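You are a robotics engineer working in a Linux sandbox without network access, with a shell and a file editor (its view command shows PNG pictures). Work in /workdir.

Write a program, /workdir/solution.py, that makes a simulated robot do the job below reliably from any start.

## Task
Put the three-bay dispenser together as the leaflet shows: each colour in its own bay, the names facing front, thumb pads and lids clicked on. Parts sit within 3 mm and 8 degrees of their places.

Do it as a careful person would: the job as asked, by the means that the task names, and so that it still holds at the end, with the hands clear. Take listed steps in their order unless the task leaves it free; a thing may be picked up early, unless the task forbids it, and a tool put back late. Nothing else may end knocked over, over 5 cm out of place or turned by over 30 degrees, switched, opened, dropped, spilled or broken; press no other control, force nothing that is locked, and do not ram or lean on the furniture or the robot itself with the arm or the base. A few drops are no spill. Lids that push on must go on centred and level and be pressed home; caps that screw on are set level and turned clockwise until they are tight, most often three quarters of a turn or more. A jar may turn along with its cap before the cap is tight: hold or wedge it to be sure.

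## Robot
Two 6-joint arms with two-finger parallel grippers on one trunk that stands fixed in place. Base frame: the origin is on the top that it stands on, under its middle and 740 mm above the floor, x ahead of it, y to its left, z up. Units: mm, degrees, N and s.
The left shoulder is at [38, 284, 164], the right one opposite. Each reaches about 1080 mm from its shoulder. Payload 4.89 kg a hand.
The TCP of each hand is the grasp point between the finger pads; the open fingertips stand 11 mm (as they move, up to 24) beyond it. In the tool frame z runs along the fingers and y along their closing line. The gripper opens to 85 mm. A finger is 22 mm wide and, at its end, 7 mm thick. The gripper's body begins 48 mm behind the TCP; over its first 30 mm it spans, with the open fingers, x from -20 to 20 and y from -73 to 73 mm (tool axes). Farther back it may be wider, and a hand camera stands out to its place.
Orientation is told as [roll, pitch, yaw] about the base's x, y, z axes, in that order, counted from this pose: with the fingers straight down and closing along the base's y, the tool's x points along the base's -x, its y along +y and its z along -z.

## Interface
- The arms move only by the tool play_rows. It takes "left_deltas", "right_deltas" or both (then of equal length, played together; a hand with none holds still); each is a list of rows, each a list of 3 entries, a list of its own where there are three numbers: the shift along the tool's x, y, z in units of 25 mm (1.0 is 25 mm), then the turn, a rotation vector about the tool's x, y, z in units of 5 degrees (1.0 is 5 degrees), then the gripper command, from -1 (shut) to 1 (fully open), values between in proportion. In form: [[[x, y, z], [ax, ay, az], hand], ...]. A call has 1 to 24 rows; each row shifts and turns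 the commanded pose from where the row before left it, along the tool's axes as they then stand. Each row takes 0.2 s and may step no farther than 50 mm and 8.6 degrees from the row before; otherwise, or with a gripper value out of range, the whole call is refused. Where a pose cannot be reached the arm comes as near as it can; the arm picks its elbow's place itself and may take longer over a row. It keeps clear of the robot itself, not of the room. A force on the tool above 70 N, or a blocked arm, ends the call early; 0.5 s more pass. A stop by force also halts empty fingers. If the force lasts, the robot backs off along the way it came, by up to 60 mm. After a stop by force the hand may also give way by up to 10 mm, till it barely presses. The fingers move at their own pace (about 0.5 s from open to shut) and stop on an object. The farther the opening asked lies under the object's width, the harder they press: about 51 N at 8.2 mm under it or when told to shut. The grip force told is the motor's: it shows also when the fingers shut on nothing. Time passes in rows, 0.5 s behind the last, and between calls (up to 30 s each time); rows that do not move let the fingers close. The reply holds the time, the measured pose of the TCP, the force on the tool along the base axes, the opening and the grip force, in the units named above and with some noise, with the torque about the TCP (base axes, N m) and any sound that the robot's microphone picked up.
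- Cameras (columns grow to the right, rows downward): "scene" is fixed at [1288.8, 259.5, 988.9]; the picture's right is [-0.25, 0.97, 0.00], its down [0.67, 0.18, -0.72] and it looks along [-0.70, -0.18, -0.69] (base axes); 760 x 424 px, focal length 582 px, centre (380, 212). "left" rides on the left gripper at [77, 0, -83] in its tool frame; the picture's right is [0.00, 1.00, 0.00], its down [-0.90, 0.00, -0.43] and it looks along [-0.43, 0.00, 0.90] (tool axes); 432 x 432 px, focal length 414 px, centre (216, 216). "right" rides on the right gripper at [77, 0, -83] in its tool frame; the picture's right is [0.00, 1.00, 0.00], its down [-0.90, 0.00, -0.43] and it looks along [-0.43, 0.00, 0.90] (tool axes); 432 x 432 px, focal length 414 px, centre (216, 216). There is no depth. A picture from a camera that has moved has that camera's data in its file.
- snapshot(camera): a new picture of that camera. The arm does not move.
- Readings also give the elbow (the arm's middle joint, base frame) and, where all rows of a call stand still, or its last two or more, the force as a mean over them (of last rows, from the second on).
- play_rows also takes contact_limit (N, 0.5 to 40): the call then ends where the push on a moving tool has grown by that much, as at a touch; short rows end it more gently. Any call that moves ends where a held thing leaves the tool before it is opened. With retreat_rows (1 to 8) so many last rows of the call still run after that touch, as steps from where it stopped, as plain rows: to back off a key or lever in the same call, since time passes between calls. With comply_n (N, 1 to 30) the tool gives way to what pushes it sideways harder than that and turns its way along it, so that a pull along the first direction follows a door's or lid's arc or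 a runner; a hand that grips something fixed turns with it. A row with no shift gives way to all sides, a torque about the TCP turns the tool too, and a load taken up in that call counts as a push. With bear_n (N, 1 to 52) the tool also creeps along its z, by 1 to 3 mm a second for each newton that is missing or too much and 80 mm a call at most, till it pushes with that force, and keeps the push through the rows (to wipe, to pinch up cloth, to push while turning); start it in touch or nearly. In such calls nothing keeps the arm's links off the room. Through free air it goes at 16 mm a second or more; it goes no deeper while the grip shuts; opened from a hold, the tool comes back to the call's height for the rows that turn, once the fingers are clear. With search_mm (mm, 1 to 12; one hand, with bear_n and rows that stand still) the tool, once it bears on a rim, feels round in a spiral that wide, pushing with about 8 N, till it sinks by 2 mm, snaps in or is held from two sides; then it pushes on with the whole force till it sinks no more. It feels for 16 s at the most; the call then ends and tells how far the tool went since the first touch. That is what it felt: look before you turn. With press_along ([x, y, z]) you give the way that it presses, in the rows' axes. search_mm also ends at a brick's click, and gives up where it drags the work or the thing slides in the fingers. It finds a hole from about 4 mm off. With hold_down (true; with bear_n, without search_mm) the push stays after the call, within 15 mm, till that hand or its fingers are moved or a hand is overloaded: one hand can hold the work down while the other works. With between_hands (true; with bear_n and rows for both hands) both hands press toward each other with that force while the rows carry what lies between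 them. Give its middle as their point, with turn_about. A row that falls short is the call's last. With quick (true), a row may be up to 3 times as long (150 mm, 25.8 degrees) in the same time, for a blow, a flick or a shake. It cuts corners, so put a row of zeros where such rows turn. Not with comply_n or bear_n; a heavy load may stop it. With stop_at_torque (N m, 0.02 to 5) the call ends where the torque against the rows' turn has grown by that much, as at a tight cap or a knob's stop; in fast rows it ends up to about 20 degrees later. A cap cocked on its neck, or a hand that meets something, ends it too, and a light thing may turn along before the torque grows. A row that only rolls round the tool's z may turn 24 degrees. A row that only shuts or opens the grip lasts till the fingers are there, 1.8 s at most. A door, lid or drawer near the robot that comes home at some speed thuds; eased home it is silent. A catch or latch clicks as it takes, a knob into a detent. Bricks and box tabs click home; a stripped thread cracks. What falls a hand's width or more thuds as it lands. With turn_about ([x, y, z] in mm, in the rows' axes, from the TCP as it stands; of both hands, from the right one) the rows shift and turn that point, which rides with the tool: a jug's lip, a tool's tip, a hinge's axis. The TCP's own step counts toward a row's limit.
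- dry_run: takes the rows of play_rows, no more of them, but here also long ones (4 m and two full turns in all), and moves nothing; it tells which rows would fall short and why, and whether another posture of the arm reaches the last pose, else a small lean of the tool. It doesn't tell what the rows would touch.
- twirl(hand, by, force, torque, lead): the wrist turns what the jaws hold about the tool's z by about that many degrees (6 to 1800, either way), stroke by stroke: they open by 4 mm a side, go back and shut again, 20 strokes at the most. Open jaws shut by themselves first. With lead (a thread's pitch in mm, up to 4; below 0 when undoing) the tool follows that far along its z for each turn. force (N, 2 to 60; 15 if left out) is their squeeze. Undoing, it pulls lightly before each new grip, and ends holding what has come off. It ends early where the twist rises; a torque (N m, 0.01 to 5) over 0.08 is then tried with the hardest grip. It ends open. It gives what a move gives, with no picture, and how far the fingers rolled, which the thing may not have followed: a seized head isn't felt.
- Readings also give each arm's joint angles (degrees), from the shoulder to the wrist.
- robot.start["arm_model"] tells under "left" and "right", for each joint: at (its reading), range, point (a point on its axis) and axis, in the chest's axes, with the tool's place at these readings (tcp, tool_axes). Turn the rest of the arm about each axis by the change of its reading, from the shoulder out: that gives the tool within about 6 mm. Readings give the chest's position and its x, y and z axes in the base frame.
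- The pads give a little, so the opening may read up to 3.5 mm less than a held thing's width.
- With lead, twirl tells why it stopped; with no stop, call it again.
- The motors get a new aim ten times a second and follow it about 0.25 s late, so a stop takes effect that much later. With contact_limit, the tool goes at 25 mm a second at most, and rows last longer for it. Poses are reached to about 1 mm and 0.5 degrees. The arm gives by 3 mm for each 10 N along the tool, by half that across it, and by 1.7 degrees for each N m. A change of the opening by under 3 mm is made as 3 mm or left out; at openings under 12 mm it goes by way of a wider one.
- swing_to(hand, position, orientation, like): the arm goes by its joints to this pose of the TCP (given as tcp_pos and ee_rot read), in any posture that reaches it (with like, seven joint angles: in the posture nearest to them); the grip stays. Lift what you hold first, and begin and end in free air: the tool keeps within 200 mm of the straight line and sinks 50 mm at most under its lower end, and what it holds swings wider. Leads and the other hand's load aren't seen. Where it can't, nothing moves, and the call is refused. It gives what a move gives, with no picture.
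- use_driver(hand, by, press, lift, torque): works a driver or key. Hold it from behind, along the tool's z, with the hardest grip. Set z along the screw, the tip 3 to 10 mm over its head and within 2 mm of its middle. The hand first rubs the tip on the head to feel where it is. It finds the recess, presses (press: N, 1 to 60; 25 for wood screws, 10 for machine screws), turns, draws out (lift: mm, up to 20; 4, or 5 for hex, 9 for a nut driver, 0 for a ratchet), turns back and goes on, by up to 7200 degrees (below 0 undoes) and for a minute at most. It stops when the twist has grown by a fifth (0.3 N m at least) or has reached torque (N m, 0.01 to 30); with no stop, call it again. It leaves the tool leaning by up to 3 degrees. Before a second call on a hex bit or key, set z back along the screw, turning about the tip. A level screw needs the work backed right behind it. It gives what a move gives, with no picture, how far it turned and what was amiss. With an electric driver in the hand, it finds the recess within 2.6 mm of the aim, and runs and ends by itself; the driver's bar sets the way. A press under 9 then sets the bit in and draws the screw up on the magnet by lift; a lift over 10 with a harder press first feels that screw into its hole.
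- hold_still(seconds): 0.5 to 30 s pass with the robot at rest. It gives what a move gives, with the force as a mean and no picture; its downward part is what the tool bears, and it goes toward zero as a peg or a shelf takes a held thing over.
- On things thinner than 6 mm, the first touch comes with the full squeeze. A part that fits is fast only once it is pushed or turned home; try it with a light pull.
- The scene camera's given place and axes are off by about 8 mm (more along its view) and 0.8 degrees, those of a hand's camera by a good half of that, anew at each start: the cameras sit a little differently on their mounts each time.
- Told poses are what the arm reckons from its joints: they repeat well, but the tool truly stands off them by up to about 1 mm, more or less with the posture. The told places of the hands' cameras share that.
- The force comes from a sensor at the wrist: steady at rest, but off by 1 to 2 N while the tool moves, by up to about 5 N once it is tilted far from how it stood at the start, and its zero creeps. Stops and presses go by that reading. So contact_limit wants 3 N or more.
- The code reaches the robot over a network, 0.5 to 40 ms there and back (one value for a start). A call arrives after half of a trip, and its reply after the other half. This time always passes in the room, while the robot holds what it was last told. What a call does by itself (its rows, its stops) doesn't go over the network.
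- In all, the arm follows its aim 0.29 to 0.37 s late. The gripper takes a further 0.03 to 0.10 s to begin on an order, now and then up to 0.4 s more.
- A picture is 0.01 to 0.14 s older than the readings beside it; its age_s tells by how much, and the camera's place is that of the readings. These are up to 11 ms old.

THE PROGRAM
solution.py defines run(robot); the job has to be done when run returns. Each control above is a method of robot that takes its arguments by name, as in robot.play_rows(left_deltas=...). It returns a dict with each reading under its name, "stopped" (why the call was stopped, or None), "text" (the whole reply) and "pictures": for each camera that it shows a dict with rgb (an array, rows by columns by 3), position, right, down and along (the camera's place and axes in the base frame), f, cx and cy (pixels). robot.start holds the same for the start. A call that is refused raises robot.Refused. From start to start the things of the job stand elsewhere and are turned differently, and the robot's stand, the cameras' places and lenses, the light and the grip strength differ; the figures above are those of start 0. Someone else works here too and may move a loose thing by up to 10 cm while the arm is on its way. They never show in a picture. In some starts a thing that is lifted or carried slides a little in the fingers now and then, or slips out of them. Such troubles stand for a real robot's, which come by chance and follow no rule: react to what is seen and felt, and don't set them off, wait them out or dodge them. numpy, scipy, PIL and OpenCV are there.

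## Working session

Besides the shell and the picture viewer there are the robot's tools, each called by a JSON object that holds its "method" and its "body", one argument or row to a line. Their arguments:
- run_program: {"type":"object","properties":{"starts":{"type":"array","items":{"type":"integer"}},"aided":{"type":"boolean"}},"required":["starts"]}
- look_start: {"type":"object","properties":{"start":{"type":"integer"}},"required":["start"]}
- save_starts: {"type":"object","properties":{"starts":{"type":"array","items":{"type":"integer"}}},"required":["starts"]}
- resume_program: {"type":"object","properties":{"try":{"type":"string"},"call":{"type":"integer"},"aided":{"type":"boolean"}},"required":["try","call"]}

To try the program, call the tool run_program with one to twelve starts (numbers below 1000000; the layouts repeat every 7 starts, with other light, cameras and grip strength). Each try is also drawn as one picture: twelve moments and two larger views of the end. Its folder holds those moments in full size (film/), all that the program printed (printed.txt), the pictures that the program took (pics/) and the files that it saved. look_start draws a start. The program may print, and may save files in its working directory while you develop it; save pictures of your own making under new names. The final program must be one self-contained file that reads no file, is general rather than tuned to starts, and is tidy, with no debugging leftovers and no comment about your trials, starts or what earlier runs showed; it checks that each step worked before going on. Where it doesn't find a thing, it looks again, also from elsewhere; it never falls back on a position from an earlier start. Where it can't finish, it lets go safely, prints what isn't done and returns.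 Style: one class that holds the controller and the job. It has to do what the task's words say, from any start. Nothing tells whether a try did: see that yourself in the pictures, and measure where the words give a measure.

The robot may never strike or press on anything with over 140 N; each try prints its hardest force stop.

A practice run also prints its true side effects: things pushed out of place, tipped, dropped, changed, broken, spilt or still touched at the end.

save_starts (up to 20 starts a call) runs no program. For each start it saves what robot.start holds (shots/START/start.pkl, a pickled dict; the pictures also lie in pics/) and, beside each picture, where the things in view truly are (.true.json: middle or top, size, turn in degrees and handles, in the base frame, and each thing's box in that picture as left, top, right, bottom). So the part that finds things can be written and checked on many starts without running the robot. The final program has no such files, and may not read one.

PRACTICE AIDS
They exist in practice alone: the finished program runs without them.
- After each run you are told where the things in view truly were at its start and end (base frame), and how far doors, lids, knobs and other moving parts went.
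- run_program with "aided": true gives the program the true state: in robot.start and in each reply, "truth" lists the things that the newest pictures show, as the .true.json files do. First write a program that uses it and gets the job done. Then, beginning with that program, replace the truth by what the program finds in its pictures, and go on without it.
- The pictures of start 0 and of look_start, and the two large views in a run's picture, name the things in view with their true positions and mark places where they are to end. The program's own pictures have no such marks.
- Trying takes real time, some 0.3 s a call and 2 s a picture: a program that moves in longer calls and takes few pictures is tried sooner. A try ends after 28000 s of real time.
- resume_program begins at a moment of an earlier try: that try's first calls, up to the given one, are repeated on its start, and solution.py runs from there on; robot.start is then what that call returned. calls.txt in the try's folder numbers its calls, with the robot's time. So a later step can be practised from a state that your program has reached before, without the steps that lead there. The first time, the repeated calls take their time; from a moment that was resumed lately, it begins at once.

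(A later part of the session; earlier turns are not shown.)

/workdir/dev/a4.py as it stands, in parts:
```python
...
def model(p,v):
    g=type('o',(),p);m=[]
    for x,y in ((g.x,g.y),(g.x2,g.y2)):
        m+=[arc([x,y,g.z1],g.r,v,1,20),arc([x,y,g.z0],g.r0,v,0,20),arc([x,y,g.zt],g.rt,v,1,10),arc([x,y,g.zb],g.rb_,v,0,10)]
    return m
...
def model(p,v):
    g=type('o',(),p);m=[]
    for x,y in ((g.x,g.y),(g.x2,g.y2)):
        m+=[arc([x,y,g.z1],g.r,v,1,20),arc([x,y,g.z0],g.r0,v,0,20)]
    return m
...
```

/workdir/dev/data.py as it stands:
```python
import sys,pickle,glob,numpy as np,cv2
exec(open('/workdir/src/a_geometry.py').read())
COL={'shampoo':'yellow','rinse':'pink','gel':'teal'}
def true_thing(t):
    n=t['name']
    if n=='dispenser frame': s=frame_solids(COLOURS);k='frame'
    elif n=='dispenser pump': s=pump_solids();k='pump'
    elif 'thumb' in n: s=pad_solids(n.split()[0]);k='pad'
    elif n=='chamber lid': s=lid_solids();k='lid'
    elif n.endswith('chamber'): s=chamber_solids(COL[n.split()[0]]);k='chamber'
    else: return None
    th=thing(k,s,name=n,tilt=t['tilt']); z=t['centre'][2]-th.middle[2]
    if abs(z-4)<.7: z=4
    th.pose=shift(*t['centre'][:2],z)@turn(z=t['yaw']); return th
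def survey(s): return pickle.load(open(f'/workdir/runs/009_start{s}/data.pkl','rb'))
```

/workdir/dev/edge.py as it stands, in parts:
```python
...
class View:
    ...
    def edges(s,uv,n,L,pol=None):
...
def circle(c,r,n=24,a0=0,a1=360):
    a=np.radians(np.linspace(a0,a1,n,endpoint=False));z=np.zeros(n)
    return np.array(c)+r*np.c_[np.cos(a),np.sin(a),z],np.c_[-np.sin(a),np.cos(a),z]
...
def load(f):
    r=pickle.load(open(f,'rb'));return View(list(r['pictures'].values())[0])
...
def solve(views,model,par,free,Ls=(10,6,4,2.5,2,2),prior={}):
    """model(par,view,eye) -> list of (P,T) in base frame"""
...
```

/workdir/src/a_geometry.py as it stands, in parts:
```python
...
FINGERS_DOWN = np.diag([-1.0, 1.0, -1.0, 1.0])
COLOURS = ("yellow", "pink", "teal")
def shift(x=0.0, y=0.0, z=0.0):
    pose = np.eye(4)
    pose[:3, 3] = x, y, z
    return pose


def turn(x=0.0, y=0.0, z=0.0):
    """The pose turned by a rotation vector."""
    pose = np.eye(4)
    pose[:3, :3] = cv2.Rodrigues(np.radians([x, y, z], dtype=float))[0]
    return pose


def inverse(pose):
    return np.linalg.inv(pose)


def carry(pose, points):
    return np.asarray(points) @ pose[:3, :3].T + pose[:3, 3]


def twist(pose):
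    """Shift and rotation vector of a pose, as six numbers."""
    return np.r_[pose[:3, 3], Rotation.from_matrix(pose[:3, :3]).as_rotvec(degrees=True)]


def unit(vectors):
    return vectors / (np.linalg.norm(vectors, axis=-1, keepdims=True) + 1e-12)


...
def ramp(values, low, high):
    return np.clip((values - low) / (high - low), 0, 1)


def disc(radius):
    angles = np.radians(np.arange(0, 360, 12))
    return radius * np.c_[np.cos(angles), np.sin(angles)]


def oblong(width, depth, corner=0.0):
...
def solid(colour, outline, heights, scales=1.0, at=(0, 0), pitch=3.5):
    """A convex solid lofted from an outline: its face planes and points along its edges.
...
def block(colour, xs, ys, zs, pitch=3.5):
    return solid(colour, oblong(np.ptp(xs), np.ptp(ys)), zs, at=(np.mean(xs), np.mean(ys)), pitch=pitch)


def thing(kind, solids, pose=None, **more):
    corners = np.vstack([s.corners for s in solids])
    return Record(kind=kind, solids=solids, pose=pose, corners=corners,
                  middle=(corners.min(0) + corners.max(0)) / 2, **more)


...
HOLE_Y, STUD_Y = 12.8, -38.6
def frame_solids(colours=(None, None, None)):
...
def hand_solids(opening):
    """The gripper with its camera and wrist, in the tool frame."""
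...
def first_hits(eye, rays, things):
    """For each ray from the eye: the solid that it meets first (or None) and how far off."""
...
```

```bash
cd /workdir && cat > src/b_pictures.py <<'EOF'


def colour_maps(rgb):
    """For each colour a picture that is high where that colour shows."""
    image = cv2.GaussianBlur(rgb.astype(np.float32) / 255, (0, 0), 0.8)
    hue, saturation, value = cv2.split(cv2.cvtColor(image, cv2.COLOR_RGB2HSV))
    chroma = saturation * value

    def tint(middle, width, low, high):
        apart = np.abs((hue - middle + 180) % 360 - 180)
        return ramp(apart, width + 10, width) * ramp(saturation, low, high) * ramp(chroma, 0.01, 0.05)

    return {"yellow": tint(45, 20, 0.42, 0.8),
            "pink": tint(340, 22, 0.08, 0.3),
            "teal": tint(178, 22, 0.2, 0.45),
            "white": np.log(np.maximum(value - chroma, 0.25) / 0.25) * ramp(saturation, 0.5, 0.25),
            "black": np.log(0.7 / np.clip(value + chroma, 0.1, 0.7))}


def sample(image, pixels):
    """The picture's values at a two-dimensional array of pixel positions."""
    return cv2.remap(image, pixels.astype(np.float32), None, cv2.INTER_LINEAR, borderMode=cv2.BORDER_REPLICATE)


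def camera_pose(picture):
    left, _, right = np.linalg.svd(np.c_[picture["right"], picture["down"], picture["along"]])
    pose = shift(*picture["position"])
    pose[:3, :3] = left @ right
    return pose


def make_view(picture, hand):
    rgb = np.asarray(picture["rgb"])
    lab = cv2.cvtColor(rgb.astype(np.float32) / 255, cv2.COLOR_RGB2Lab)
    return Record(told=camera_pose(picture), f=picture["f"], centre=np.array([picture["cx"], picture["cy"]]) - 0.5,
                  size=np.array(rgb.shape[1::-1]), lab=cv2.GaussianBlur(lab, (0, 0), 0.7),
                  maps=colour_maps(rgb), hand=hand)
EOF
cat > src/d_seeing.py <<'EOF'

    # ---- Measuring things in pictures ----

    def camera(self, view):
        return view.told @ self.mount_error

    def project(self, view, points):
        local = carry(inverse(self.camera(view)), points)
        return local[..., :2] / np.maximum(local[..., 2:], 1) * view.f + view.centre

    def rays(self, view, pixels):
        return unit(np.c_[(pixels - view.centre) / view.f, np.ones(len(pixels))]) @ self.camera(view)[:3, :3].T

    def outline(self, view, item, others=()):
        """The points of a thing's edges at which its colour should end in this picture."""
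        eye = self.camera(view)[:3, 3]
        local_eye = carry(inverse(item.pose), eye)
        rows, colours = [], []
        for body in item.solids:
            if body.colour:
                facing = body.normals @ local_eye > body.offsets
                rim = facing[body.pairs[:, 0]] != facing[body.pairs[:, 1]]
                points = body.points[rim]
                rows.append([points, points + body.tangents[rim], np.broadcast_to(body.middle, points.shape)])
                colours += [body.colour] * len(points)
        places, colours = carry(item.pose, np.concatenate(rows, axis=1)), np.array(colours)
        pixels, ahead, middles = self.project(view, places)
        normals = unit(ahead - pixels) @ [[0, 1], [-1, 0]]
        normals *= np.sign((normals * (pixels - middles)).sum(1, keepdims=True))
        probes = self.rays(view, np.vstack([pixels - 1.5 * normals, pixels + 2 * normals]))
        met, depth = first_hits(eye, probes, [item, *others])
        inner, outer = np.array([body and body.colour or "" for body in met]).reshape(2, -1)
        behind = depth.reshape(2, -1) - np.linalg.norm(places[0] - eye, axis=1)
        keep = ((inner == colours) & (outer != colours) & (behind > -8).all(0)
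                & (pixels > 3).all(1) & (pixels < view.size - 4).all(1))
        return Record(points=places[0][keep], pixels=pixels[keep], normals=normals[keep], colours=colours[keep],
                      view=view)

    @staticmethod
    def contrast(outline, offsets, span):
        """How clearly each outline point's colour ends at each of the pixel offsets (0 to 1)."""
        pixels, across = outline.pixels[:, None] + offsets, span * outline.normals[:, None]
        drop = np.zeros(pixels.shape[:2])
        for colour in set(outline.colours):
            own, image = outline.colours == colour, outline.view.maps[colour]
            drop[own] = sample(image, (pixels - across)[own]) - sample(image, (pixels + across)[own])
        return ramp(drop, 0.08, 0.3)

    def find_edges(self, outline, reach):
        """For each outline point, the offset of the picture's edge along its normal, and whether there is one."""
        steps = np.arange(-reach - 1.5, reach + 1.6, 0.5)
        offsets = outline.normals[:, None] * steps[:, None]
        sideways = (outline.normals @ [[0, 1], [-1, 0]])[:, None]
        profile = sum(sample(outline.view.lab, outline.pixels[:, None] + offsets + k * sideways) for k in (-1, 0, 1))
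        slope = np.linalg.norm(profile[:, 2:] - profile[:, :-2], axis=2) / 3
        before, here, after = slope[:, :-2], slope[:, 1:-1], slope[:, 2:]
        steps = steps[2:-2]
        merit = ((here >= before) & (here > after) & (here > 1.5)) * np.sqrt(here) * np.exp(-(steps / reach) ** 2)
        merit *= self.contrast(outline, offsets[:, 2:-2], 2.5)
        best = np.arange(len(merit)), merit.argmax(1)
        fraction = (before - after)[best] / np.minimum((before - 2 * here + after)[best], -1e-6) / 4
        return steps[best[1]] + np.clip(fraction, -0.5, 0.5), merit[best] > 0.3

    def fit(self, items, views, spread, others=(), axes=None, reaches=(9, 5, 3, 2, 2), mount=1e-6):
        """Move things as one body until their outlines lie on the pictures' edges.

        spread is how far they may be off, along and about the given axes (the base's by default).
        With mount = 1 the camera's place on the hand is corrected too. Returns the share of the
        outline that is borne out by edges, in the picture where it is least.
        """
        pivot = np.eye(4) if axes is None else axes.copy()
        pivot[:3, 3] = carry(items[0].pose, items[0].middle)
        stiffness = np.r_[spread, mount * np.array([5, 5, 5, 0.5, 0.5, 0.5]), 0.3] ** -2.0
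        total, shares = np.zeros(13), []
        for reach in reaches:
            slopes, errors, shares = [], [], []
            for view in views:
                camera, borne = self.camera(view), []
                for item in items:
                    around = [view.hand, *(other for other in (*items, *others) if other is not item)]
                    outline = self.outline(view, item, around)
                    if not len(outline.points):
                        continue
                    offsets, found = self.find_edges(outline, reach)
                    local = carry(inverse(camera), outline.points)
                    inward = (outline.normals * local[:, :2]).sum(1) / local[:, 2]
                    by_camera = np.c_[outline.normals, -inward] * view.f / local[:, 2:]
                    by_pivot = by_camera @ camera[:3, :3].T @ pivot[:3, :3]
                    levers = carry(inverse(pivot), outline.points)
                    slopes.append(np.c_[by_pivot, np.radians(np.cross(levers, by_pivot)), -by_camera,
                                        -np.radians(np.cross(local, by_camera)), np.ones(len(local))][found])
                    errors.append(offsets[found] - total[12])
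                    borne += list(found & (np.abs(offsets) < 1.5))
                if len(borne) >= 12:
                    shares.append(np.mean(borne))
            if not shares:
                return 0.0
            slopes, errors, step = np.vstack(slopes), np.concatenate(errors), np.zeros(13)
            for scale in (reach, reach / 2, reach / 4, reach / 4):
                weighted = slopes.T / (1 + ((errors - slopes @ step) / scale) ** 2)
                step = np.linalg.solve(weighted @ slopes + np.diag(stiffness), weighted @ errors - stiffness * total)
            total += step
            motion = pivot @ shift(*step[:3]) @ turn(*step[3:6]) @ inverse(pivot)
            pivot[:3, 3] = carry(motion, pivot[:3, 3])
            for item in items:
                item.pose = motion @ item.pose
            self.mount_error = self.mount_error @ shift(*step[6:9]) @ turn(*step[9:12])
        return min(shares)

    def guesses(self, view, item, rests, count=4):
        """The likeliest poses of a thing in a picture, from the poses in which it can rest at the origin."""
        probe = Record(**vars(item))
        eye = self.camera(view)[:3, 3]
        height = carry(rests[0], item.middle)[2]
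        colour = next(body.colour for body in item.solids if body.colour)
        rows, columns = np.nonzero(cv2.erode(view.maps[colour], np.ones((3, 3)))[::2, ::2] > 0.6)
        rays = self.rays(view, 2.0 * np.c_[columns, rows])
        rays = rays[rays[:, 2] < -0.4]
        cells, sizes = np.unique(np.round((eye + rays * (height - eye[2]) / rays[:, 2:])[:, :2] / 60), axis=0,
                                 return_counts=True)
        moves = np.array(list(product(np.arange(-33, 34, 3), repeat=2)))
        found = []
        for cell in 60 * cells[sizes > 5]:
            pixels = self.project(view, np.r_[cell, height] + [[0, 0, 0], [1, 0, 0], [0, 1, 0]])
            per_mm = pixels[1:] - pixels[0]
            for rest in rests:
                probe.pose = shift(*cell) @ rest
                outline = self.outline(view, probe)
                if len(outline.points) >= 20:
                    span = max(2.5, 2.5 * np.linalg.norm(per_mm, axis=1).max())
                    scores = self.contrast(outline, moves @ per_mm, span).sum(0) / (len(outline.points) + 5)
                    found.append((scores.max(), shift(*moves[scores.argmax()]) @ probe.pose))
        chosen = []
        for score, pose in sorted(found, key=lambda entry: -entry[0]):
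            if score > 0.35 and len(chosen) < count and not any(same_place(item, pose, p) for _, p in chosen):
                chosen.append((score, pose))
        return chosen
EOF
cat >> src/a_geometry.py <<'EOF'


def same_place(item, one, other):
    apart = np.linalg.norm(carry(one, item.middle) - carry(other, item.middle))
    return apart < 15 and abs(one[2, 2] - other[2, 2]) < 0.3 and one[:3, 0] @ other[:3, 0] > 0.8
EOF
cat >> dev/data.py <<'EOF'
exec(open('/workdir/src/b_pictures.py').read())
exec("class See:\n    mount_error=np.eye(4)\n"+open('/workdir/src/d_seeing.py').read())
def tool(pos,rot):
    P=shift(*pos);P[:3,:3]=Rotation.from_euler('xyz',rot,degrees=True).as_matrix();return P@FINGERS_DOWN
def mkview(p,pos,rot,w=85):
    v=make_view(p,thing('hand',hand_solids(w),tool(pos,rot))); v.rgb=np.asarray(p['rgb']); return v
def yaw(P): return np.degrees(np.arctan2(P[1,0],P[0,0]))
def draw(S,view,items,others=(),s=1.5):
    im=cv2.resize(view.rgb,None,fx=s,fy=s,interpolation=cv2.INTER_CUBIC)
    for it in items:
        o=S.outline(view,it,[view.hand]+[x for x in (*items,*others) if x is not it])
        if not len(o.points): continue
        off,ok=S.find_edges(o,2)
        for p,d,k in zip(o.pixels,off,ok):
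            cv2.circle(im,tuple(np.round(((p+.5)*s-.5)*16).astype(int)),18,((0,255,0) if abs(d)<.7 else (255,0,0)) if k else (0,0,255),-1,cv2.LINE_AA,4)
    return im[::-1,::-1]
def sheet(ims,cols,f='/tmp/m.png'):
    ims=list(ims)
    while len(ims)%cols: ims.append(ims[0]*0)
    cv2.imwrite(f,np.vstack([np.hstack(ims[i:i+cols]) for i in range(0,len(ims),cols)])[...,::-1])
np.set_printoptions(suppress=True,linewidth=200,precision=2)
EOF
cat > dev/c2.py <<'EOF'
exec(open('/workdir/dev/data.py').read())
import time
for s in range(0,12):
    T,out=survey(s); S=See(); V={tag:mkview(p,pos,rot) for tag,p,pos,rot in out}
    for name,tag,yaws in [('dispenser frame','over1',range(0,360,6)),('dispenser pump','over0',[0]),('yellow thumb pad','over0',[0]),('teal thumb pad','over0',[0]),('pink thumb pad','over0',[0]),('shampoo chamber','over2',range(0,360,10)),('gel chamber','over2',range(0,360,10)),('chamber lid','over2',range(0,180,10))]:
        tr=[true_thing(t) for t in T[name]]; it=true_thing(T[name][0]); z=it.pose[2,3]
        if it.kind=='frame': it.solids=frame_solids()
        t0=time.time(); g=S.guesses(V[tag],it,[shift(z=z)@turn(z=a) for a in yaws],6)
        print(s,name[:12].ljust(12),'%.1fs'%(time.time()-t0),' '.join('%.2f%s'%(sc,'*' if any(np.linalg.norm(P[:2,3]-t.pose[:2,3])<15 and (len(yaws)==1 or abs((yaw(P)-yaw(t.pose)+90)%180-90)<12) for t in tr) else ' ') for sc,P in g))
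EOF
OMP_NUM_THREADS=1 python3 dev/c2.py | sort -k2,3 -s
```

```text
0 chamber lid  1.3s 0.93* 0.93* 0.93* 0.75  0.68  0.65 
1 chamber lid  1.5s 0.93* 0.93* 0.92* 0.82  0.78  0.72 
2 chamber lid  1.0s 0.93* 0.93* 0.92* 0.66  0.64  0.64 
3 chamber lid  1.1s 0.93* 0.93* 0.93* 0.78  0.70  0.64 
4 chamber lid  0.8s 0.93* 0.93* 0.93* 0.65  0.65  0.64 
5 chamber lid  1.1s 0.93* 0.93* 0.93* 0.76  0.70  0.64 
6 chamber lid  2.1s 0.93* 0.93* 0.93* 0.78  0.77  0.69 
7 chamber lid  1.0s 0.93* 0.93* 0.93* 0.63  0.61  0.61 
8 chamber lid  1.5s 0.93* 0.93* 0.93* 0.81  0.78  0.75 
9 chamber lid  2.3s 0.93* 0.93* 0.79* 0.70  0.64  0.61 
10 chamber lid  2.7s 0.93* 0.93* 0.93* 0.68  0.67  0.67 
11 chamber lid  1.4s 0.93* 0.93* 0.92* 0.71  0.70  0.67 
0 dispenser fr 15.6s 0.93* 0.69  0.68  0.63  0.61  0.60 
1 dispenser fr 16.1s 0.97* 0.65  0.65  0.64  0.60  0.58 
2 dispenser fr 12.6s 0.88* 0.63  0.62  0.56  0.54  0.52 
3 dispenser fr 15.4s 0.81* 0.67  0.66  0.61  0.59  0.55 
4 dispenser fr 14.1s 0.79  0.73* 0.69  0.60  0.59  0.56 
5 dispenser fr 12.8s 0.81  0.73* 0.70  0.65  0.62  0.61 
6 dispenser fr 22.0s 0.81* 0.65  0.60  0.59  0.56  0.55 
7 dispenser fr 20.0s 0.77* 0.67  0.66  0.64  0.60  0.59 
8 dispenser fr 13.6s 0.93* 0.76  0.67  0.61  0.55  0.55 
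9 dispenser fr 20.8s 0.96* 0.71  0.60  0.59  0.56  0.55 
10 dispenser fr 23.0s 0.73* 0.66  0.64  0.59  0.57  0.57 
11 dispenser fr 12.3s 0.72  0.70* 0.60  0.60  0.58  0.56 
0 dispenser pu 0.1s 0.92* 0.89* 0.89* 0.54  0.48  0.41 
1 dispenser pu 0.1s 0.92* 0.89* 0.89* 0.48  0.46  0.44 
2 dispenser pu 0.1s 0.92* 0.91* 0.89* 0.51  0.46  0.45 
3 dispenser pu 0.1s 0.92* 0.91* 0.89* 0.46  0.41  0.40 
4 dispenser pu 0.1s 0.92* 0.92* 0.89* 0.45  0.40  0.38 
5 dispenser pu 0.1s 0.92* 0.92* 0.92* 0.48  0.42  0.42 
6 dispenser pu 0.0s 0.91* 0.89* 0.89* 0.47  0.47  0.42 
7 dispenser pu 0.1s 0.92* 0.89* 0.89* 0.44  0.40  0.37 
8 dispenser pu 0.1s 0.92* 0.91* 0.89* 0.48  0.38  0.38 
9 dispenser pu 0.0s 0.92* 0.91* 0.89* 0.49  0.46  0.44 
10 dispenser pu 0.0s 0.89* 0.89* 0.86* 0.49  0.47  0.42 
11 dispenser pu 0.1s 0.92* 0.92* 0.92* 0.52  0.50  0.49 
0 gel chamber  0.6s 0.85* 0.85* 0.82  0.76  0.72  0.69 
1 gel chamber  0.6s 0.81  0.80* 0.80* 0.66  0.64  0.61 
2 gel chamber  0.4s 0.78* 0.78* 0.77  0.68  0.59  0.57 
3 gel chamber  0.6s 0.72  0.72* 0.71* 0.70  0.69  0.68 
4 gel chamber  0.6s 0.65* 0.65* 0.65* 0.63* 0.62  0.57 
5 gel chamber  0.5s 0.74  0.70* 0.67* 0.60  0.53  0.47 
6 gel chamber  0.4s 0.83  0.82* 0.82* 0.70  0.67  0.60 
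7 gel chamber  0.5s 0.89  0.81  0.80* 0.80* 0.72  0.70 
8 gel chamber  0.5s 0.87  0.81* 0.81* 0.71  0.69  0.69 
9 gel chamber  0.4s 0.85* 0.85* 0.78  0.72  0.58  0.58 
10 gel chamber  0.5s 0.70* 0.69* 0.68  0.65  0.63  0.62 
11 gel chamber  0.5s 0.71  0.71  0.66  0.63* 0.54  0.50 
0 pink thumb p 0.0s 0.81*
1 pink thumb p 0.0s 0.81*
2 pink thumb p 0.0s 0.81*
3 pink thumb p 0.0s 0.81*
4 pink thumb p 0.0s 0.80*
5 pink thumb p 0.0s 0.80*
6 pink thumb p 0.0s 0.81*
7 pink thumb p 0.0s 
8 pink thumb p 0.0s 0.81*
9 pink thumb p 0.0s 0.81*
10 pink thumb p 0.0s 
11 pink thumb p 0.0s 0.80*
0 shampoo cham 0.7s 0.73  0.73  0.62  0.60  0.59  0.55 
1 shampoo cham 0.8s 0.72  0.72  0.60  0.60  0.60  0.56 
2 shampoo cham 0.7s 0.71  0.71  0.69  0.64  0.64  0.59 
3 shampoo cham 0.6s 0.64  0.61* 0.61* 0.60  0.59  0.58 
4 shampoo cham 0.6s 0.67  0.67  0.62  0.62  0.61  0.53 
5 shampoo cham 0.5s 0.64  0.63  0.61  0.58  0.56* 0.56*
6 shampoo cham 0.7s 0.70  0.70  0.63  0.63  0.61  0.59 
7 shampoo cham 0.6s 0.73  0.73  0.69  0.69  0.65  0.60 
8 shampoo cham 0.9s 0.74  0.74  0.63  0.56  0.54  0.54 
9 shampoo cham 0.6s 0.71  0.71  0.67  0.67  0.66  0.60 
10 shampoo cham 0.5s 0.61  0.60  0.60  0.53  0.50  0.50 
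11 shampoo cham 0.6s 0.79  0.77  0.69  0.67  0.67  0.56 
0 teal thumb p 0.0s 0.81* 0.51 
1 teal thumb p 0.0s 0.81*
2 teal thumb p 0.0s 0.81*
3 teal thumb p 0.0s 0.84*
4 teal thumb p 0.0s 0.81*
5 teal thumb p 0.0s 0.84*
6 teal thumb p 0.0s 0.81*
7 teal thumb p 0.0s 0.83*
8 teal thumb p 0.0s 0.81*
9 teal thumb p 0.0s 0.81*
10 teal thumb p 0.0s 0.84* 0.49 
11 teal thumb p 0.0s 0.81* 0.52 
0 yellow thumb 0.0s 0.83*
1 yellow thumb 0.0s 0.83*
2 yellow thumb 0.0s 0.83*
3 yellow thumb 0.0s 0.81*
4 yellow thumb 0.0s 0.81*
5 yellow thumb 0.0s 0.81*
6 yellow thumb 0.0s 0.79*
7 yellow thumb 0.0s 0.83*
8 yellow thumb 0.0s 0.84*
9 yellow thumb 0.0s 0.84*
10 yellow thumb 0.0s 
11 yellow thumb 0.0s 0.81*
```

```bash
cd /workdir && cat > dev/c3.py <<'EOF'
exec(open('/workdir/dev/data.py').read())
for s in range(0,12):
    T,out=survey(s); S=See(); V={tag:mkview(p,pos,rot) for tag,p,pos,rot in out}
    px=np.vstack([V[k].rgb.reshape(-1,3) for k in ('over0','over1','over2')]).astype(float); px=px[px.max(1)<250]; m=px.min(1); w=px[m>=np.percentile(m,97)].mean(0); g=w.mean()/w
    line=f'{s} g={g}'
    for c in COLOURS:
        t=T[c+' thumb pad'][0]; u=S.project(V['over0'],np.array(t['centre'],float)+[0,0,8]).round().astype(int)
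        x=np.median(V['over0'].rgb[u[1]-3:u[1]+4,u[0]-3:u[0]+4].reshape(-1,3),0)
        for y in (x,x*g):
            h=cv2.cvtColor((y/255).astype(np.float32)[None,None],cv2.COLOR_RGB2HSV)[0,0]; line+=' %3.0f/%.2f/%.2f'%tuple(h)
        line+=' |'
    x=np.median(V['frame0'].rgb[30:70,150:280].reshape(-1,3),0)
    for y in (x,x*g):
        h=cv2.cvtColor((y/255).astype(np.float32)[None,None],cv2.COLOR_RGB2HSV)[0,0]; line+=' %3.0f/%.2f/%.2f'%tuple(h)
    print(line)
EOF
python3 dev/c3.py
```

```text
0 g=[1. 1. 1.]  50/0.74/0.86  50/0.74/0.86 | 331/0.27/0.89 331/0.27/0.89 | 183/0.72/0.67 184/0.72/0.68 |  39/0.36/0.75  39/0.36/0.75
1 g=[0.99 1.   1.01]  49/0.73/0.91  50/0.72/0.89 | 332/0.29/0.93 328/0.28/0.91 | 185/0.72/0.72 185/0.72/0.73 |  34/0.39/0.76  35/0.37/0.75
2 g=[0.93 1.01 1.08]  46/0.77/0.85  51/0.74/0.79 | 347/0.33/0.87 331/0.27/0.80 | 177/0.68/0.59 183/0.71/0.62 |  34/0.46/0.78  39/0.38/0.73
3 g=[0.95 1.01 1.04]  47/0.74/0.93  51/0.72/0.89 | 342/0.29/0.94 332/0.25/0.90 | 181/0.67/0.65 183/0.69/0.67 |  32/0.45/0.77  35/0.40/0.74
4 g=[0.96 1.01 1.03]  47/0.73/0.87  51/0.71/0.83 | 340/0.29/0.87 332/0.25/0.84 | 182/0.66/0.65 183/0.68/0.67 |  34/0.36/0.81  39/0.32/0.77
5 g=[1.   1.   0.99]  50/0.74/0.82  50/0.75/0.83 | 327/0.28/0.82 329/0.28/0.82 | 185/0.75/0.65 184/0.74/0.64 |  35/0.39/0.71  35/0.40/0.71
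6 g=[0.99 1.01 1.  ]  50/0.68/0.84  51/0.68/0.83 | 330/0.23/0.84 330/0.22/0.83 | 184/0.68/0.71 184/0.68/0.71 |  36/0.32/0.80  38/0.31/0.80
7 g=[1.04 1.   0.96]  53/0.71/0.84  50/0.73/0.88 | 315/0.26/0.87 330/0.29/0.91 | 189/0.75/0.74 185/0.73/0.71 |  41/0.28/0.67  38/0.34/0.70
8 g=[0.98 1.02 1.01]  47/0.75/0.88  50/0.74/0.86 | 330/0.32/0.90 329/0.29/0.88 | 187/0.74/0.68 186/0.74/0.69 |  31/0.37/0.75  35/0.36/0.73
9 g=[0.99 0.99 1.02]  52/0.71/0.91  52/0.70/0.90 | 340/0.23/0.93 332/0.23/0.92 | 180/0.68/0.73 182/0.69/0.74 |  42/0.32/0.87  41/0.30/0.86
10 g=[0.98 1.   1.03]  59/0.64/1.00  61/0.63/0.99 | 322/0.13/1.00 298/0.11/0.97 | 180/0.65/0.89 183/0.67/0.91 |  39/0.36/0.95  40/0.33/0.93
11 g=[0.98 1.   1.02]  49/0.73/0.86  50/0.72/0.85 | 338/0.27/0.88 333/0.25/0.87 | 181/0.68/0.61 183/0.70/0.62 |  38/0.39/0.73  39/0.37/0.72
```

```bash
cd /workdir && python3 - <<'EOF'
import re
p='src/b_pictures.py'; s=open(p).read()
s=s.replace('''def colour_maps(rgb):
    """For each colour a picture that is high where that colour shows."""
    image = cv2.GaussianBlur(rgb.astype(np.float32) / 255, (0, 0), 0.8)
    hue, saturation, value = cv2.split(cv2.cvtColor(image, cv2.COLOR_RGB2HSV))
''','''def white_balance(pictures):
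    """Channel gains that make the whitest things in the pictures neutral."""
    pixels = np.vstack([np.reshape(picture["rgb"], (-1, 3)) for picture in pictures]).astype(np.float32)
    pixels = pixels[pixels.max(1) < 250]
    white = pixels[pixels.min(1) >= np.percentile(pixels.min(1), 97)].mean(0)
    return np.clip(white.mean() / white, 0.88, 1.12)


def colour_maps(image):
    """For each colour a picture that is high where that colour shows."""
    hue, saturation, value = cv2.split(cv2.cvtColor(cv2.GaussianBlur(image, (0, 0), 0.8), cv2.COLOR_RGB2HSV))
''')
s=s.replace('tint(45, 20, 0.42, 0.8)','tint(46, 22, 0.4, 0.8)').replace('tint(340, 22, 0.08, 0.3)','tint(330, 32, 0.05, 0.22)')
s=s.replace('''def make_view(picture, hand):
    rgb = np.asarray(picture["rgb"])
    lab = cv2.cvtColor(rgb.astype(np.float32) / 255, cv2.COLOR_RGB2Lab)
''','''def make_view(picture, hand, gains):
    raw = np.asarray(picture["rgb"], np.float32) / 255
    image = np.minimum(raw * gains, np.maximum(gains.min(), raw)).astype(np.float32)
    lab = cv2.cvtColor(image, cv2.COLOR_RGB2Lab)
''').replace('rgb.shape','raw.shape').replace('colour_maps(rgb)','colour_maps(image)')
s=s.replace('np.minimum(raw * gains, np.maximum(gains.min(), raw)).astype(np.float32)','np.minimum(raw * gains / gains.min(), 1).astype(np.float32)')
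open(p,'w').write(s)
p='src/d_seeing.py'; s=open(p).read()
s=s.replace('''                    scores = self.contrast(outline, moves @ per_mm, span).sum(0) / (len(outline.points) + 5)
''','''                    contrast = self.contrast(outline, (moves @ per_mm).astype(np.float32), span)
                    groups = [contrast[outline.colours == c] for c in set(outline.colours)]
                    scores = np.exp(np.average([np.log((g.sum(0) + 1) / (len(g) + 4)) for g in groups], axis=0,
                                               weights=[np.sqrt(len(g)) for g in groups]))
''').replace('[::2, ::2] > 0.6)','[::2, ::2] > 0.4)')
s=s.replace('''        pixels, across = outline.pixels[:, None] + offsets, span * outline.normals[:, None]
        drop = np.zeros(pixels.shape[:2])
''','''        pixels = outline.pixels[:, None].astype(np.float32) + offsets
        across = (span * outline.normals[:, None]).astype(np.float32)
        drop = np.zeros(pixels.shape[:2], np.float32)
''').replace("sample(image, (pixels - across)[own]) - sample(image, (pixels + across)[own])","sample(image, pixels[own] - across[own]) - sample(image, pixels[own] + across[own])")
open(p,'w').write(s)
p='dev/data.py'; s=open(p).read()
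s=s.replace("def mkview(p,pos,rot,w=85):","def mkview(p,pos,rot,w=85,g=np.ones(3)):").replace("tool(pos,rot)));","tool(pos,rot)),g);")
s+='''
def setup(s):
    T,out=survey(s); S=See(); g=white_balance([o[1] for o in out[:3]]); S.g=g
    return T,S,{tag:mkview(p,pos,rot,85,g) for tag,p,pos,rot in out}
'''
open(p,'w').write(s)
EOF
cat > dev/c4.py <<'EOF'
exec(open('/workdir/dev/data.py').read())
import time
cal={}
for s in range(0,12):
    T,S,V=setup(s); f=true_thing(T['dispenser frame'][0]); P0=f.pose.copy()
    f.pose=P0@shift(3,-2)@turn(z=1.5); t0=time.time()
    vs=[V[f'frame{k}'] for k in range(3)]
    q=S.fit([f],vs,[10,10,.01,.01,.01,5],reaches=(14,9,6,4,3,2,2,2),mount=1)
    cal[s]=(S.mount_error,f.pose,S.g)
    line=f'{s} q={q:.2f} {time.time()-t0:.1f}s mount {twist(S.mount_error)} frame {twist(inverse(P0)@f.pose)[[0,1,5]]}'
    al=[x for x in (true_thing(t) for v in T.values() for t in v) if x]
    for name,tag in [('dispenser pump','pump'),('yellow thumb pad','pump'),('rinse chamber','chamber'),('chamber lid','lid')]:
        it=[x for x in al if x.name==name]; it=it[len(it)//2]; P=it.pose.copy(); it.pose=P@shift(1.5,1.5)
        q=S.fit([it],[V[tag]],[5,5,.01,.01,.01,5],others=al); line+=f' | {q:.2f} {(it.pose-P)[:2,3].round(1)}'
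    print(line)
    if s==2: sheet([draw(S,v,[f],s=1.3) for v in vs]+[draw(S,V[t],al,s=1.3) for t in('pump','chamber','lid')],3)
pickle.dump(cal,open('/tmp/cal.pkl','wb'))
EOF
OMP_NUM_THREADS=1 python3 dev/c4.py
```

```text
0 q=0.89 0.1s mount [ 1.65 -0.42 -6.2   0.33  0.3   0.14] frame [-0.24  0.08 -0.1 ] | 0.97 [-0.1 -0.5] | 1.00 [0.1 0.2] | 0.94 [-0.4 -0.6] | 1.00 [-0.1 -1.1]
1 q=0.92 0.1s mount [ 2.59 -4.87 -5.4  -0.22  0.34  0.15] frame [ 0.5  -0.69 -0.08] | 0.97 [0.3 0.9] | 0.94 [-0.5  0.2] | 0.99 [-0.1  0.3] | 0.97 [1.3 0.8]
2 q=0.72 0.1s mount [ 1.23  2.18 -5.18  0.22 -0.14 -0.13] frame [ 0.58 -0.09  0.43] | 0.97 [ 0.2 -0.4] | 0.94 [-0.5  0.4] | 0.65 [1.1 0.7] | 0.96 [1.1 0.3]
3 q=0.89 0.1s mount [ 1.85  0.59  8.8  -0.16  0.08  0.04] frame [-0.84  0.48 -0.49] | 0.99 [-1.  0.] | 0.97 [-1.6  0.6] | 0.95 [0.6 1.2] | 1.00 [0.4 0.3]
4 q=0.92 0.1s mount [ 1.75  4.5  -6.15 -0.03 -0.07  0.08] frame [ 0.07 -0.43 -0.17] | 0.98 [-0.3  0.2] | 0.97 [-0.4  0.2] | 0.95 [0.4 0.5] | 0.95 [-0.   0.4]
5 q=0.89 0.1s mount [ 0.25 -0.58  5.72  0.28  0.24  0.04] frame [-0.13 -1.13  0.57] | 0.96 [ 0.2 -0. ] | 0.81 [0.6 0.1] | 0.88 [0.9 0.4] | 1.00 [1.1 0.3]
6 q=0.84 0.1s mount [-0.12  0.62 -2.28  0.07 -0.02 -0.06] frame [-0.3  -1.04 -0.64] | 0.96 [-0.8  0.8] | 0.84 [-1.7 -0.5] | 0.94 [0.1 0.8] | 0.96 [ 1.  -0.9]
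7 q=0.91 0.1s mount [-1.41  2.63 -3.05  0.7  -0.1   0.11] frame [ 0.66 -0.29 -0.7 ] | 0.96 [0.4 0.2] | 0.97 [-0.2  0. ] | 0.96 [-0.2  1.2] | 1.00 [ 0.6 -0.2]
8 q=0.86 0.1s mount [-0.53 -1.98  8.6  -0.19 -0.06 -0.19] frame [ 0.35 -0.87  0.26] | 0.97 [0.8 0.9] | 0.84 [0.5 0.4] | 1.00 [0.9 0. ] | 0.97 [ 1.4 -0. ]
9 q=0.85 0.1s mount [ 3.05  5.23 -1.54  0.12 -0.06 -0.27] frame [ 0.64 -0.3   0.27] | 0.97 [0.3 0. ] | 0.88 [-0.5 -0. ] | 1.00 [0.2 0. ] | 0.94 [ 0. -0.]
10 q=0.73 0.1s mount [-3.    0.67 -7.36 -0.29  0.26  0.17] frame [-0.43  0.5  -1.06] | 0.94 [-0.4  0.8] | 0.97 [-1.7  0.5] | 0.93 [-0.4  2.1] | 1.00 [-0.6  1.1]
11 q=0.90 0.1s mount [-1.66 -4.23 -8.73 -0.05  0.2   0.27] frame [ 0.13 -0.15 -0.11] | 0.99 [-0.6 -0.4] | 0.94 [-1.1  0.5] | 0.93 [1.1 1.3] | 0.88 [0.6 0.2]
```

View /tmp/m.png

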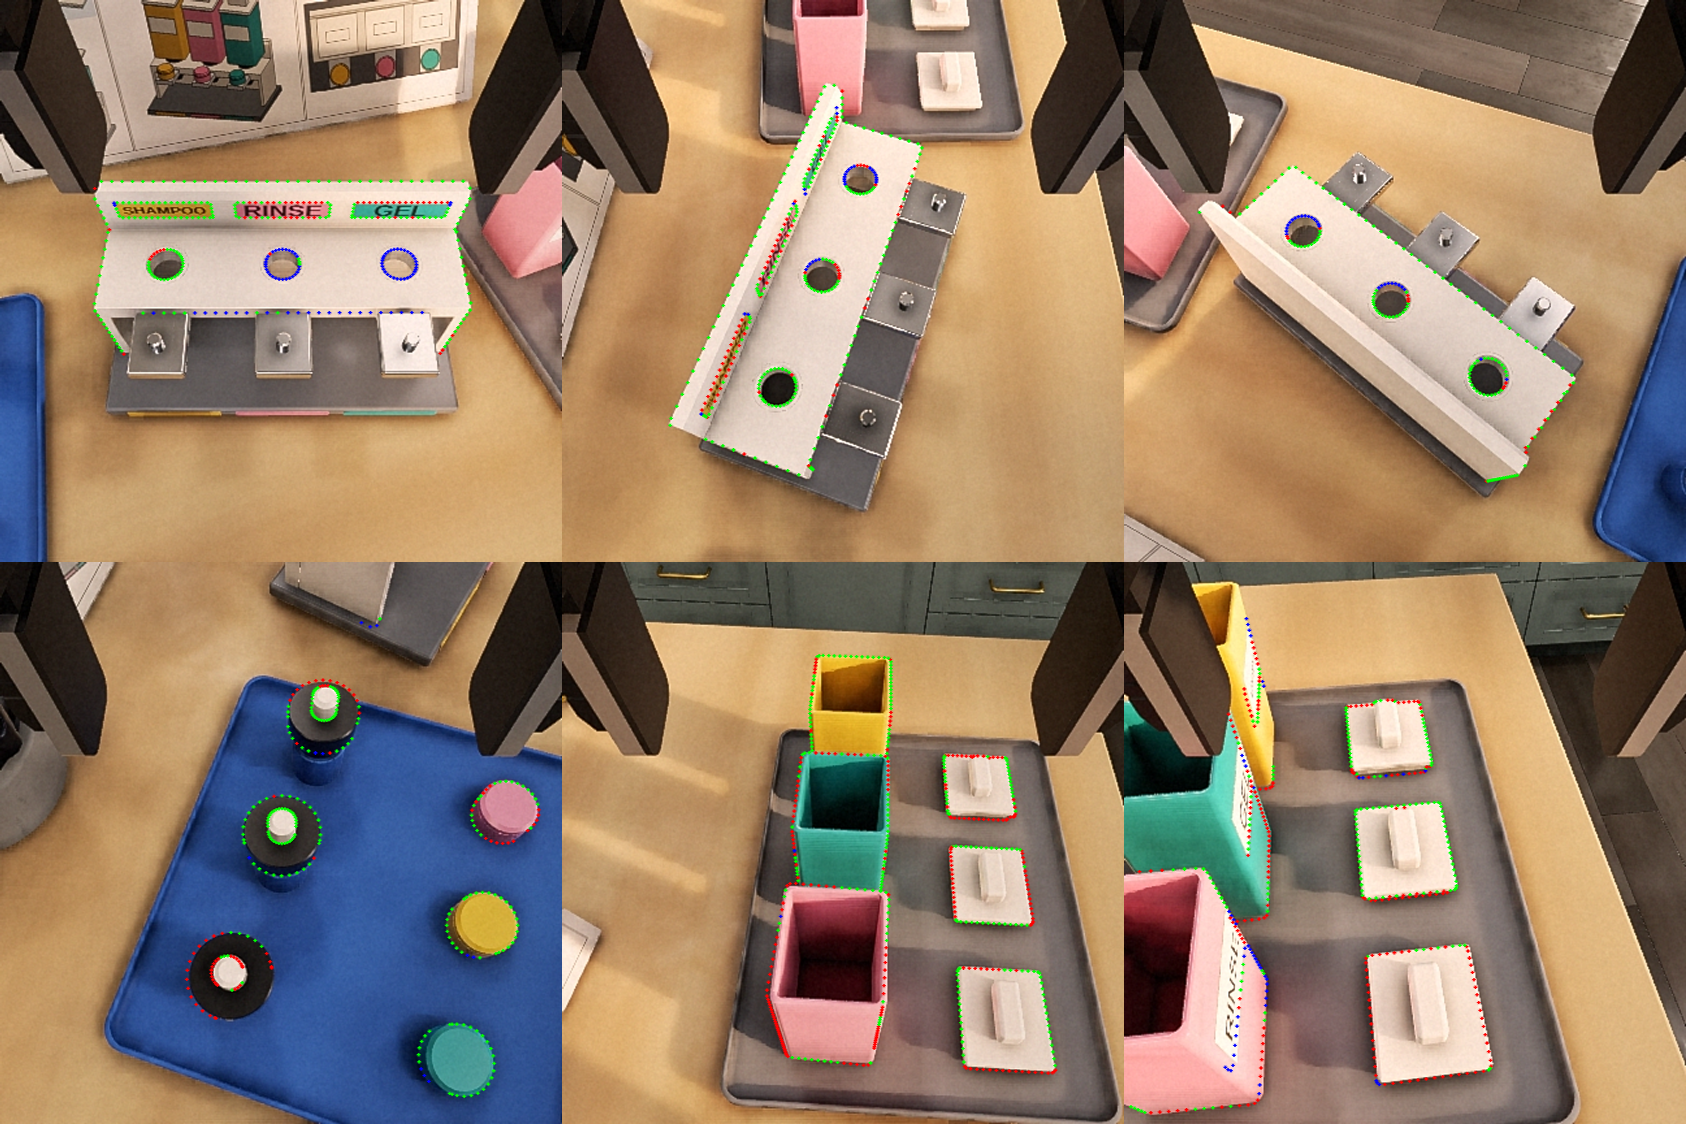

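```bash
cd /workdir && python3 - <<'EOF'
p='src/d_seeing.py'; s=open(p).read()
s=s.replace("rows, colours = [], []","rows, owners = [], []").replace("colours += [body.colour] * len(points)","owners += [body] * len(points)")
s=s.replace("places, colours = carry(item.pose, np.concatenate(rows, axis=1)), np.array(colours)","places = carry(item.pose, np.concatenate(rows, axis=1))")
a=s.index("        inner, outer = np.array([body and"); b=s.index("        return Record(points=places")
s=s[:a]+'''        ends = [inner is own and not (outer and outer.colour == own.colour)
                for own, inner, outer in zip(owners, *met.reshape(2, -1))]
        behind = depth[len(owners):] - np.linalg.norm(places[0] - eye, axis=1)
        keep = np.array(ends, bool) & (behind > -8) & (pixels > 3).all(1) & (pixels < view.size - 4).all(1)
        colours = np.array([body.colour for body in owners])
'''+s[b:]
s=s.replace("        merit *= self.contrast(outline, offsets[:, 2:-2], 2.5)\n","        merit *= self.contrast(outline, offsets[:, 2:-2], 2.5) * (self.contrast(outline, offsets[:, 2:-2], 1) > 0)\n")
s=s.replace("return ramp(drop, 0.08, 0.3)","return ramp(drop, 0.05, 0.3)")
open(p,'w').write(s)
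EOF
cat > dev/c5.py <<'EOF'
# bundle fit of model dimensions
exec(open('/workdir/dev/data.py').read())
def frame_model(W=108,yf=-17.1,zs=80,zb=74,y0=38.7,y1=49.1,zw=112,Ws=108,rh=10.2,yh=12.8,lw=28,l0=91,l1=105,wi=102,z0=8,sp=70):
    solids = [block(None, (-115, 115), (-57.5, 57.5), (0, z0), 10),
              block("white", (-W, W), (y0, y1), (z0, zw), 6),
              block("white", (-Ws, Ws), (yf, y0), (zb, zs), 6),
              block("white", (-Ws, -wi), (yf, y0), (z0, zb), 6),
              block("white", (wi, Ws), (yf, y0), (z0, zb), 6)]
    for x, colour in zip((-sp,0,sp), COLOURS):
        solids += [solid("black", disc(rh), (zs-.1, zs+.1), at=(x, yh)),
                   block(colour, (x - lw, x + lw), (y0-.1, y0+.3), (l0, l1)),
                   block(None, (x - 16, x + 16), (-55, yf), (68, 76), 10),
                   solid(None, oblong(8, 8), (76, 86), at=(x, STUD_Y))]
    return solids
def bundle(model,free,cases,spread,mount,iters=3,init={},reach=2.5):
    import inspect
    par={k:v.default for k,v in inspect.signature(model).parameters.items()}; par.update(init)
    for it in range(iters):
        H=np.eye(len(free))*.05; g=np.zeros(len(free)); E=[]
        sol=model(**par); alt=[model(**dict(par,**{k:par[k]+.002})) for k in free]
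        allp=np.vstack([b.points for b in sol]); D=[(np.vstack([b.points for b in a])-allp)/.002 if sum(len(b.points) for b in a)==len(allp) else allp*0 for a in alt]
        from scipy.spatial import cKDTree; tree=cKDTree(allp)
        for S,item,views,others,*ax in cases:
            col=[b.colour for b in item.solids]; item.solids=model(**par)
            for b,c in zip(item.solids,col): b.colour=c
            S.fit([item],views,spread,others=others,reaches=(4,2.5,2),mount=mount,axes=ax[0] if ax else None); A=[];e=[]
            for v in views:
                o=S.outline(v,item,[v.hand]+[x for x in others if x is not item])
                if len(o.points)<5: continue
                off,ok=S.find_edges(o,reach); cam=S.camera(v)
                loc=carry(inverse(cam),o.points); bc=np.c_[o.normals,-(o.normals*loc[:,:2]).sum(1)/loc[:,2]]*v.f/loc[:,2:]; bw=bc@cam[:3,:3].T; bl=bw@item.pose[:3,:3]
                L=carry(inverse(item.pose),o.points); idx=tree.query(L)[1]; bp=bw@ax[0][:3,:3] if ax else bw; lev=(o.points-carry(item.pose,item.middle))@(ax[0][:3,:3] if ax else np.eye(3))
                A.append(np.c_[np.array([(bl*d[idx]).sum(1) for d in D]).T,bp,np.radians(np.cross(lev,bp)),-bc,-np.radians(np.cross(loc,bc))][ok]); e.append(off[ok])
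            if not A: continue
            A=np.vstack(A);e=np.concatenate(e);w=1/(1+(e/.7)**2);n=len(free);E+=list(e)
            M=(A.T*w)@A;r=(A.T*w)@e;M[n:,n:]+=np.diag(np.r_[spread,mount*np.array([5,5,5,.5,.5,.5])]**-2.)
            K=M[:n,n:]@np.linalg.inv(M[n:,n:]);H+=M[:n,:n]-K@M[n:,:n];g+=r[:n]-K@r[n:]
        d=np.linalg.solve(H,g)
        for k,x in zip(free,d): par[k]+=float(np.clip(1.3*x,-1.5,1.5))
    print('mad %.3f'%np.median(np.abs(E)),{k:round(par[k],2) for k in free},'sd',np.sqrt(np.diag(np.linalg.inv(H))))
    return par
if __name__=='__main__':
    cases=[];P0=[]
    for s in range(12):
        T,S,V=setup(s); f=true_thing(T['dispenser frame'][0]); vs=[V[f'frame{k}'] for k in range(3)]+[V['over1']];P0.append(f.pose.copy())
        S.fit([f],vs,[10,10,.01,.01,.01,5],reaches=(14,9,6,4,3,2,2,2),mount=1); cases.append((S,f,vs,[]))
    par=bundle(frame_model,'W yf zb y0 y1 zw Ws rh lw l0 l1 wi z0 sp'.split(),cases,[10,10,.01,.01,.01,5],1,6)
    print(np.mean([twist(inverse(P)@c[1].pose)[[0,1,5]] for P,c in zip(P0,cases)],0))
    sheet([draw(c[0],v,[c[1]],s=1.3) for c in cases[1:3] for v in c[2][:3]],3)
EOF
OMP_NUM_THREADS=1 python3 dev/c5.py
```

```text
mad 0.225 {'W': 108.15, 'yf': -17.24, 'zb': 69.2, 'y0': 38.69, 'y1': 49.36, 'zw': 112.82, 'Ws': 108.42, 'rh': 10.06, 'lw': 27.7, 'l0': 92.59, 'l1': 104.77, 'wi': 102.37, 'z0': 12.7, 'sp': 70.03} sd [0.13 0.05 0.18 0.05 0.06 0.1  0.13 0.02 0.06 0.1  0.1  0.14 0.49 0.08]
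[ 0.12 -0.32 -0.14]
```

```bash
cd /workdir && cat > dev/c6.py <<'EOF'
__name__='x'
exec(open('/workdir/dev/c5.py').read())
import collections
acc=collections.defaultdict(list)
for s in [0,1,2,4,5,6,7,8,9,10,11,12]:
    D=pickle.load(open(f'/workdir/runs/010_start{s}/data.pkl','rb')); tr=D[-1][-1]
    f=true_thing([t for t in tr if t['name']=='dispenser frame'][0])
    for t in tr:
        if t['centre'][2]>60 and t['name'].split()[-1] in('pump','pad','chamber','lid'):
            l=carry(inverse(f.pose),np.array(t['centre'],float)); acc[t['name'].split()[-1]].append([l[0]-70*round(l[0]/70),l[1],l[2]])
for k,v in acc.items(): print(k,np.mean(v,0),np.std(v,0),len(v))
cases=[];P0=[];cal={};SV={}
for s in range(12):
    T,S,V=setup(s); f=true_thing(T['dispenser frame'][0]); vs=[V[f'frame{k}'] for k in range(3)]+[V['over1']];P0.append(f.pose.copy());SV[s]=T,S,V
    S.fit([f],vs,[10,10,.01,.01,.01,5],reaches=(14,9,6,4,3,2,2,2),mount=1); cases.append((S,f,vs,[]))
par=bundle(frame_model,'W yf zb y0 y1 zw Ws rh lw l0 l1 wi z0 sp'.split(),cases,[10,10,.01,.01,.01,5],1,5,dict(zb=69,z0=12,l0=92.5,zw=112.8,y1=49.4))
print(np.mean([twist(inverse(P)@c[1].pose)[[0,1,5]] for P,c in zip(P0,cases)],0))
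pickle.dump({s:(c[0].mount_error,c[1].pose,c[0].g) for s,c in enumerate(cases)},open('/tmp/cal.pkl','wb'))
sheet([draw(c[0],v,[c[1]],s=1.2) for c in cases[5:7] for v in c[2][:3]],3)
def pump_model(r=17,z0=42,z1=54,rs=6,zs=64.5,zt=66,k=.8): return [solid(None, disc(9.5), (0, 10, 42), (0.4, 1, 1)),solid("black", disc(r), (z0, z1)),solid("white", disc(rs), (z1, zs, zt), (1, 1, k))]
def pad_model(r=15,z0=0,z1=15,z2=17,k=.88,kb=.95,zb=1): return [solid('x', disc(r), (z0,zb, z1, z2), (kb,1, 1, k))]
def chamber_model(w=58,d=50,c=3,z0=0,z1=100,lw=25,l0=46,l1=72): return [solid('x', oblong(w,d,c), (z0,z1),pitch=3.3),block("white", (-lw, lw), (-d/2-.1, -24), (l0,l1),3.3)]
def lid_model(pw=52,pd=44,z0=0,z1=8,z2=11,w=58,d=50,c=2,hw=32,hd=14,z3=25): return [solid("white", oblong(pw,pd, 2), (z0,z1),pitch=3.3),solid("white", oblong(w,d,c), (z1,z2),pitch=3.3),solid("white", oblong(hw,hd, 3), (z2,z3),pitch=3.3)]
for kind,model,free in [('pump',pump_model,'r z0 z1 rs zs zt'),('pad',pad_model,'r z0 z1 z2'),('chamber',chamber_model,'w d c z0 z1 lw l0 l1'),('lid',lid_model,'pw pd z0 z1 z2 w d c hw hd z3')]:
    cases=[]
    for s in [0,1,2,4,5,6,7,8,9,10,11]:
        T,S,V=SV[s]; al=[x for x in (true_thing(t) for v in T.values() for t in v) if x]
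        D=pickle.load(open(f'/workdir/runs/010_start{s}/data.pkl','rb'))
        for it in al:
            if it.kind!=kind: continue
            vs=[V[k] for k in (('pump','over0') if kind in('pump','pad') else ('chamber','lid','over2'))]
            for o in D:
                if o[0].endswith('_pre') and any(t['name']==it.name and np.linalg.norm(carry(it.pose,it.middle)-t['centre'])<2 for t in o[-1]) and np.hypot(*(it.pose[:2,3]-o[2][:2]))<30: vs.append(mkview(o[1],o[2],o[3],o[4],S.g))
            cases.append((S,it,vs,al))
    bundle(model,free.split(),cases,[5,5,.01,.01,.01,5],1e-6,4)
EOF
OMP_NUM_THREADS=1 python3 dev/c6.py
```

```text
pump [-0.08 12.67 71.  ] [0.5  0.43 0.  ] 36
chamber [ -0.31  12.68 142.  ] [0.7  0.47 0.  ] 34
lid [ -0.29  12.72 193.37] [ 0.71  0.54 18.8 ] 35
pad [ -0.1  -39.39  85.29] [0.36 0.42 0.45] 35
mad 0.226 {'W': 108.15, 'yf': -17.24, 'zb': 69.2, 'y0': 38.69, 'y1': 49.37, 'zw': 112.82, 'Ws': 108.42, 'rh': 10.06, 'lw': 27.7, 'l0': 92.59, 'l1': 104.77, 'wi': 102.37, 'z0': 12.8, 'sp': 70.03} sd [0.13 0.05 0.18 0.05 0.06 0.1  0.13 0.02 0.06 0.1  0.1  0.14 0.48 0.08]
[ 0.12 -0.32 -0.12]
mad 0.413 {'r': 16.67, 'z0': 42.15, 'z1': 55.33, 'rs': 6.15, 'zs': 65.52, 'zt': 66.0} sd [0.02 0.14 0.09 0.02 0.09 4.47]
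mad 0.534 {'r': 14.88, 'z0': 0.0, 'z1': 17.5, 'z2': 17.0} sd [0.02 4.47 0.12 4.47]
mad 0.442 {'w': 58.92, 'd': 50.57, 'c': 4.57, 'z0': 2.95, 'z1': 99.7, 'lw': 24.24, 'l0': 50.25, 'l1': 76.49} sd [0.07 0.03 0.08 0.08 0.05 0.06 0.09 0.39]
mad 0.424 {'pw': 53.41, 'pd': 43.23, 'z0': 6.0, 'z1': 10.64, 'z2': 12.84, 'w': 58.01, 'd': 50.04, 'c': 2.71, 'hw': 38.0, 'hd': 13.93, 'z3': 22.04} sd [0.91 0.31 0.62 0.12 0.08 0.08 0.03 0.08 1.58 0.42 0.72]
```

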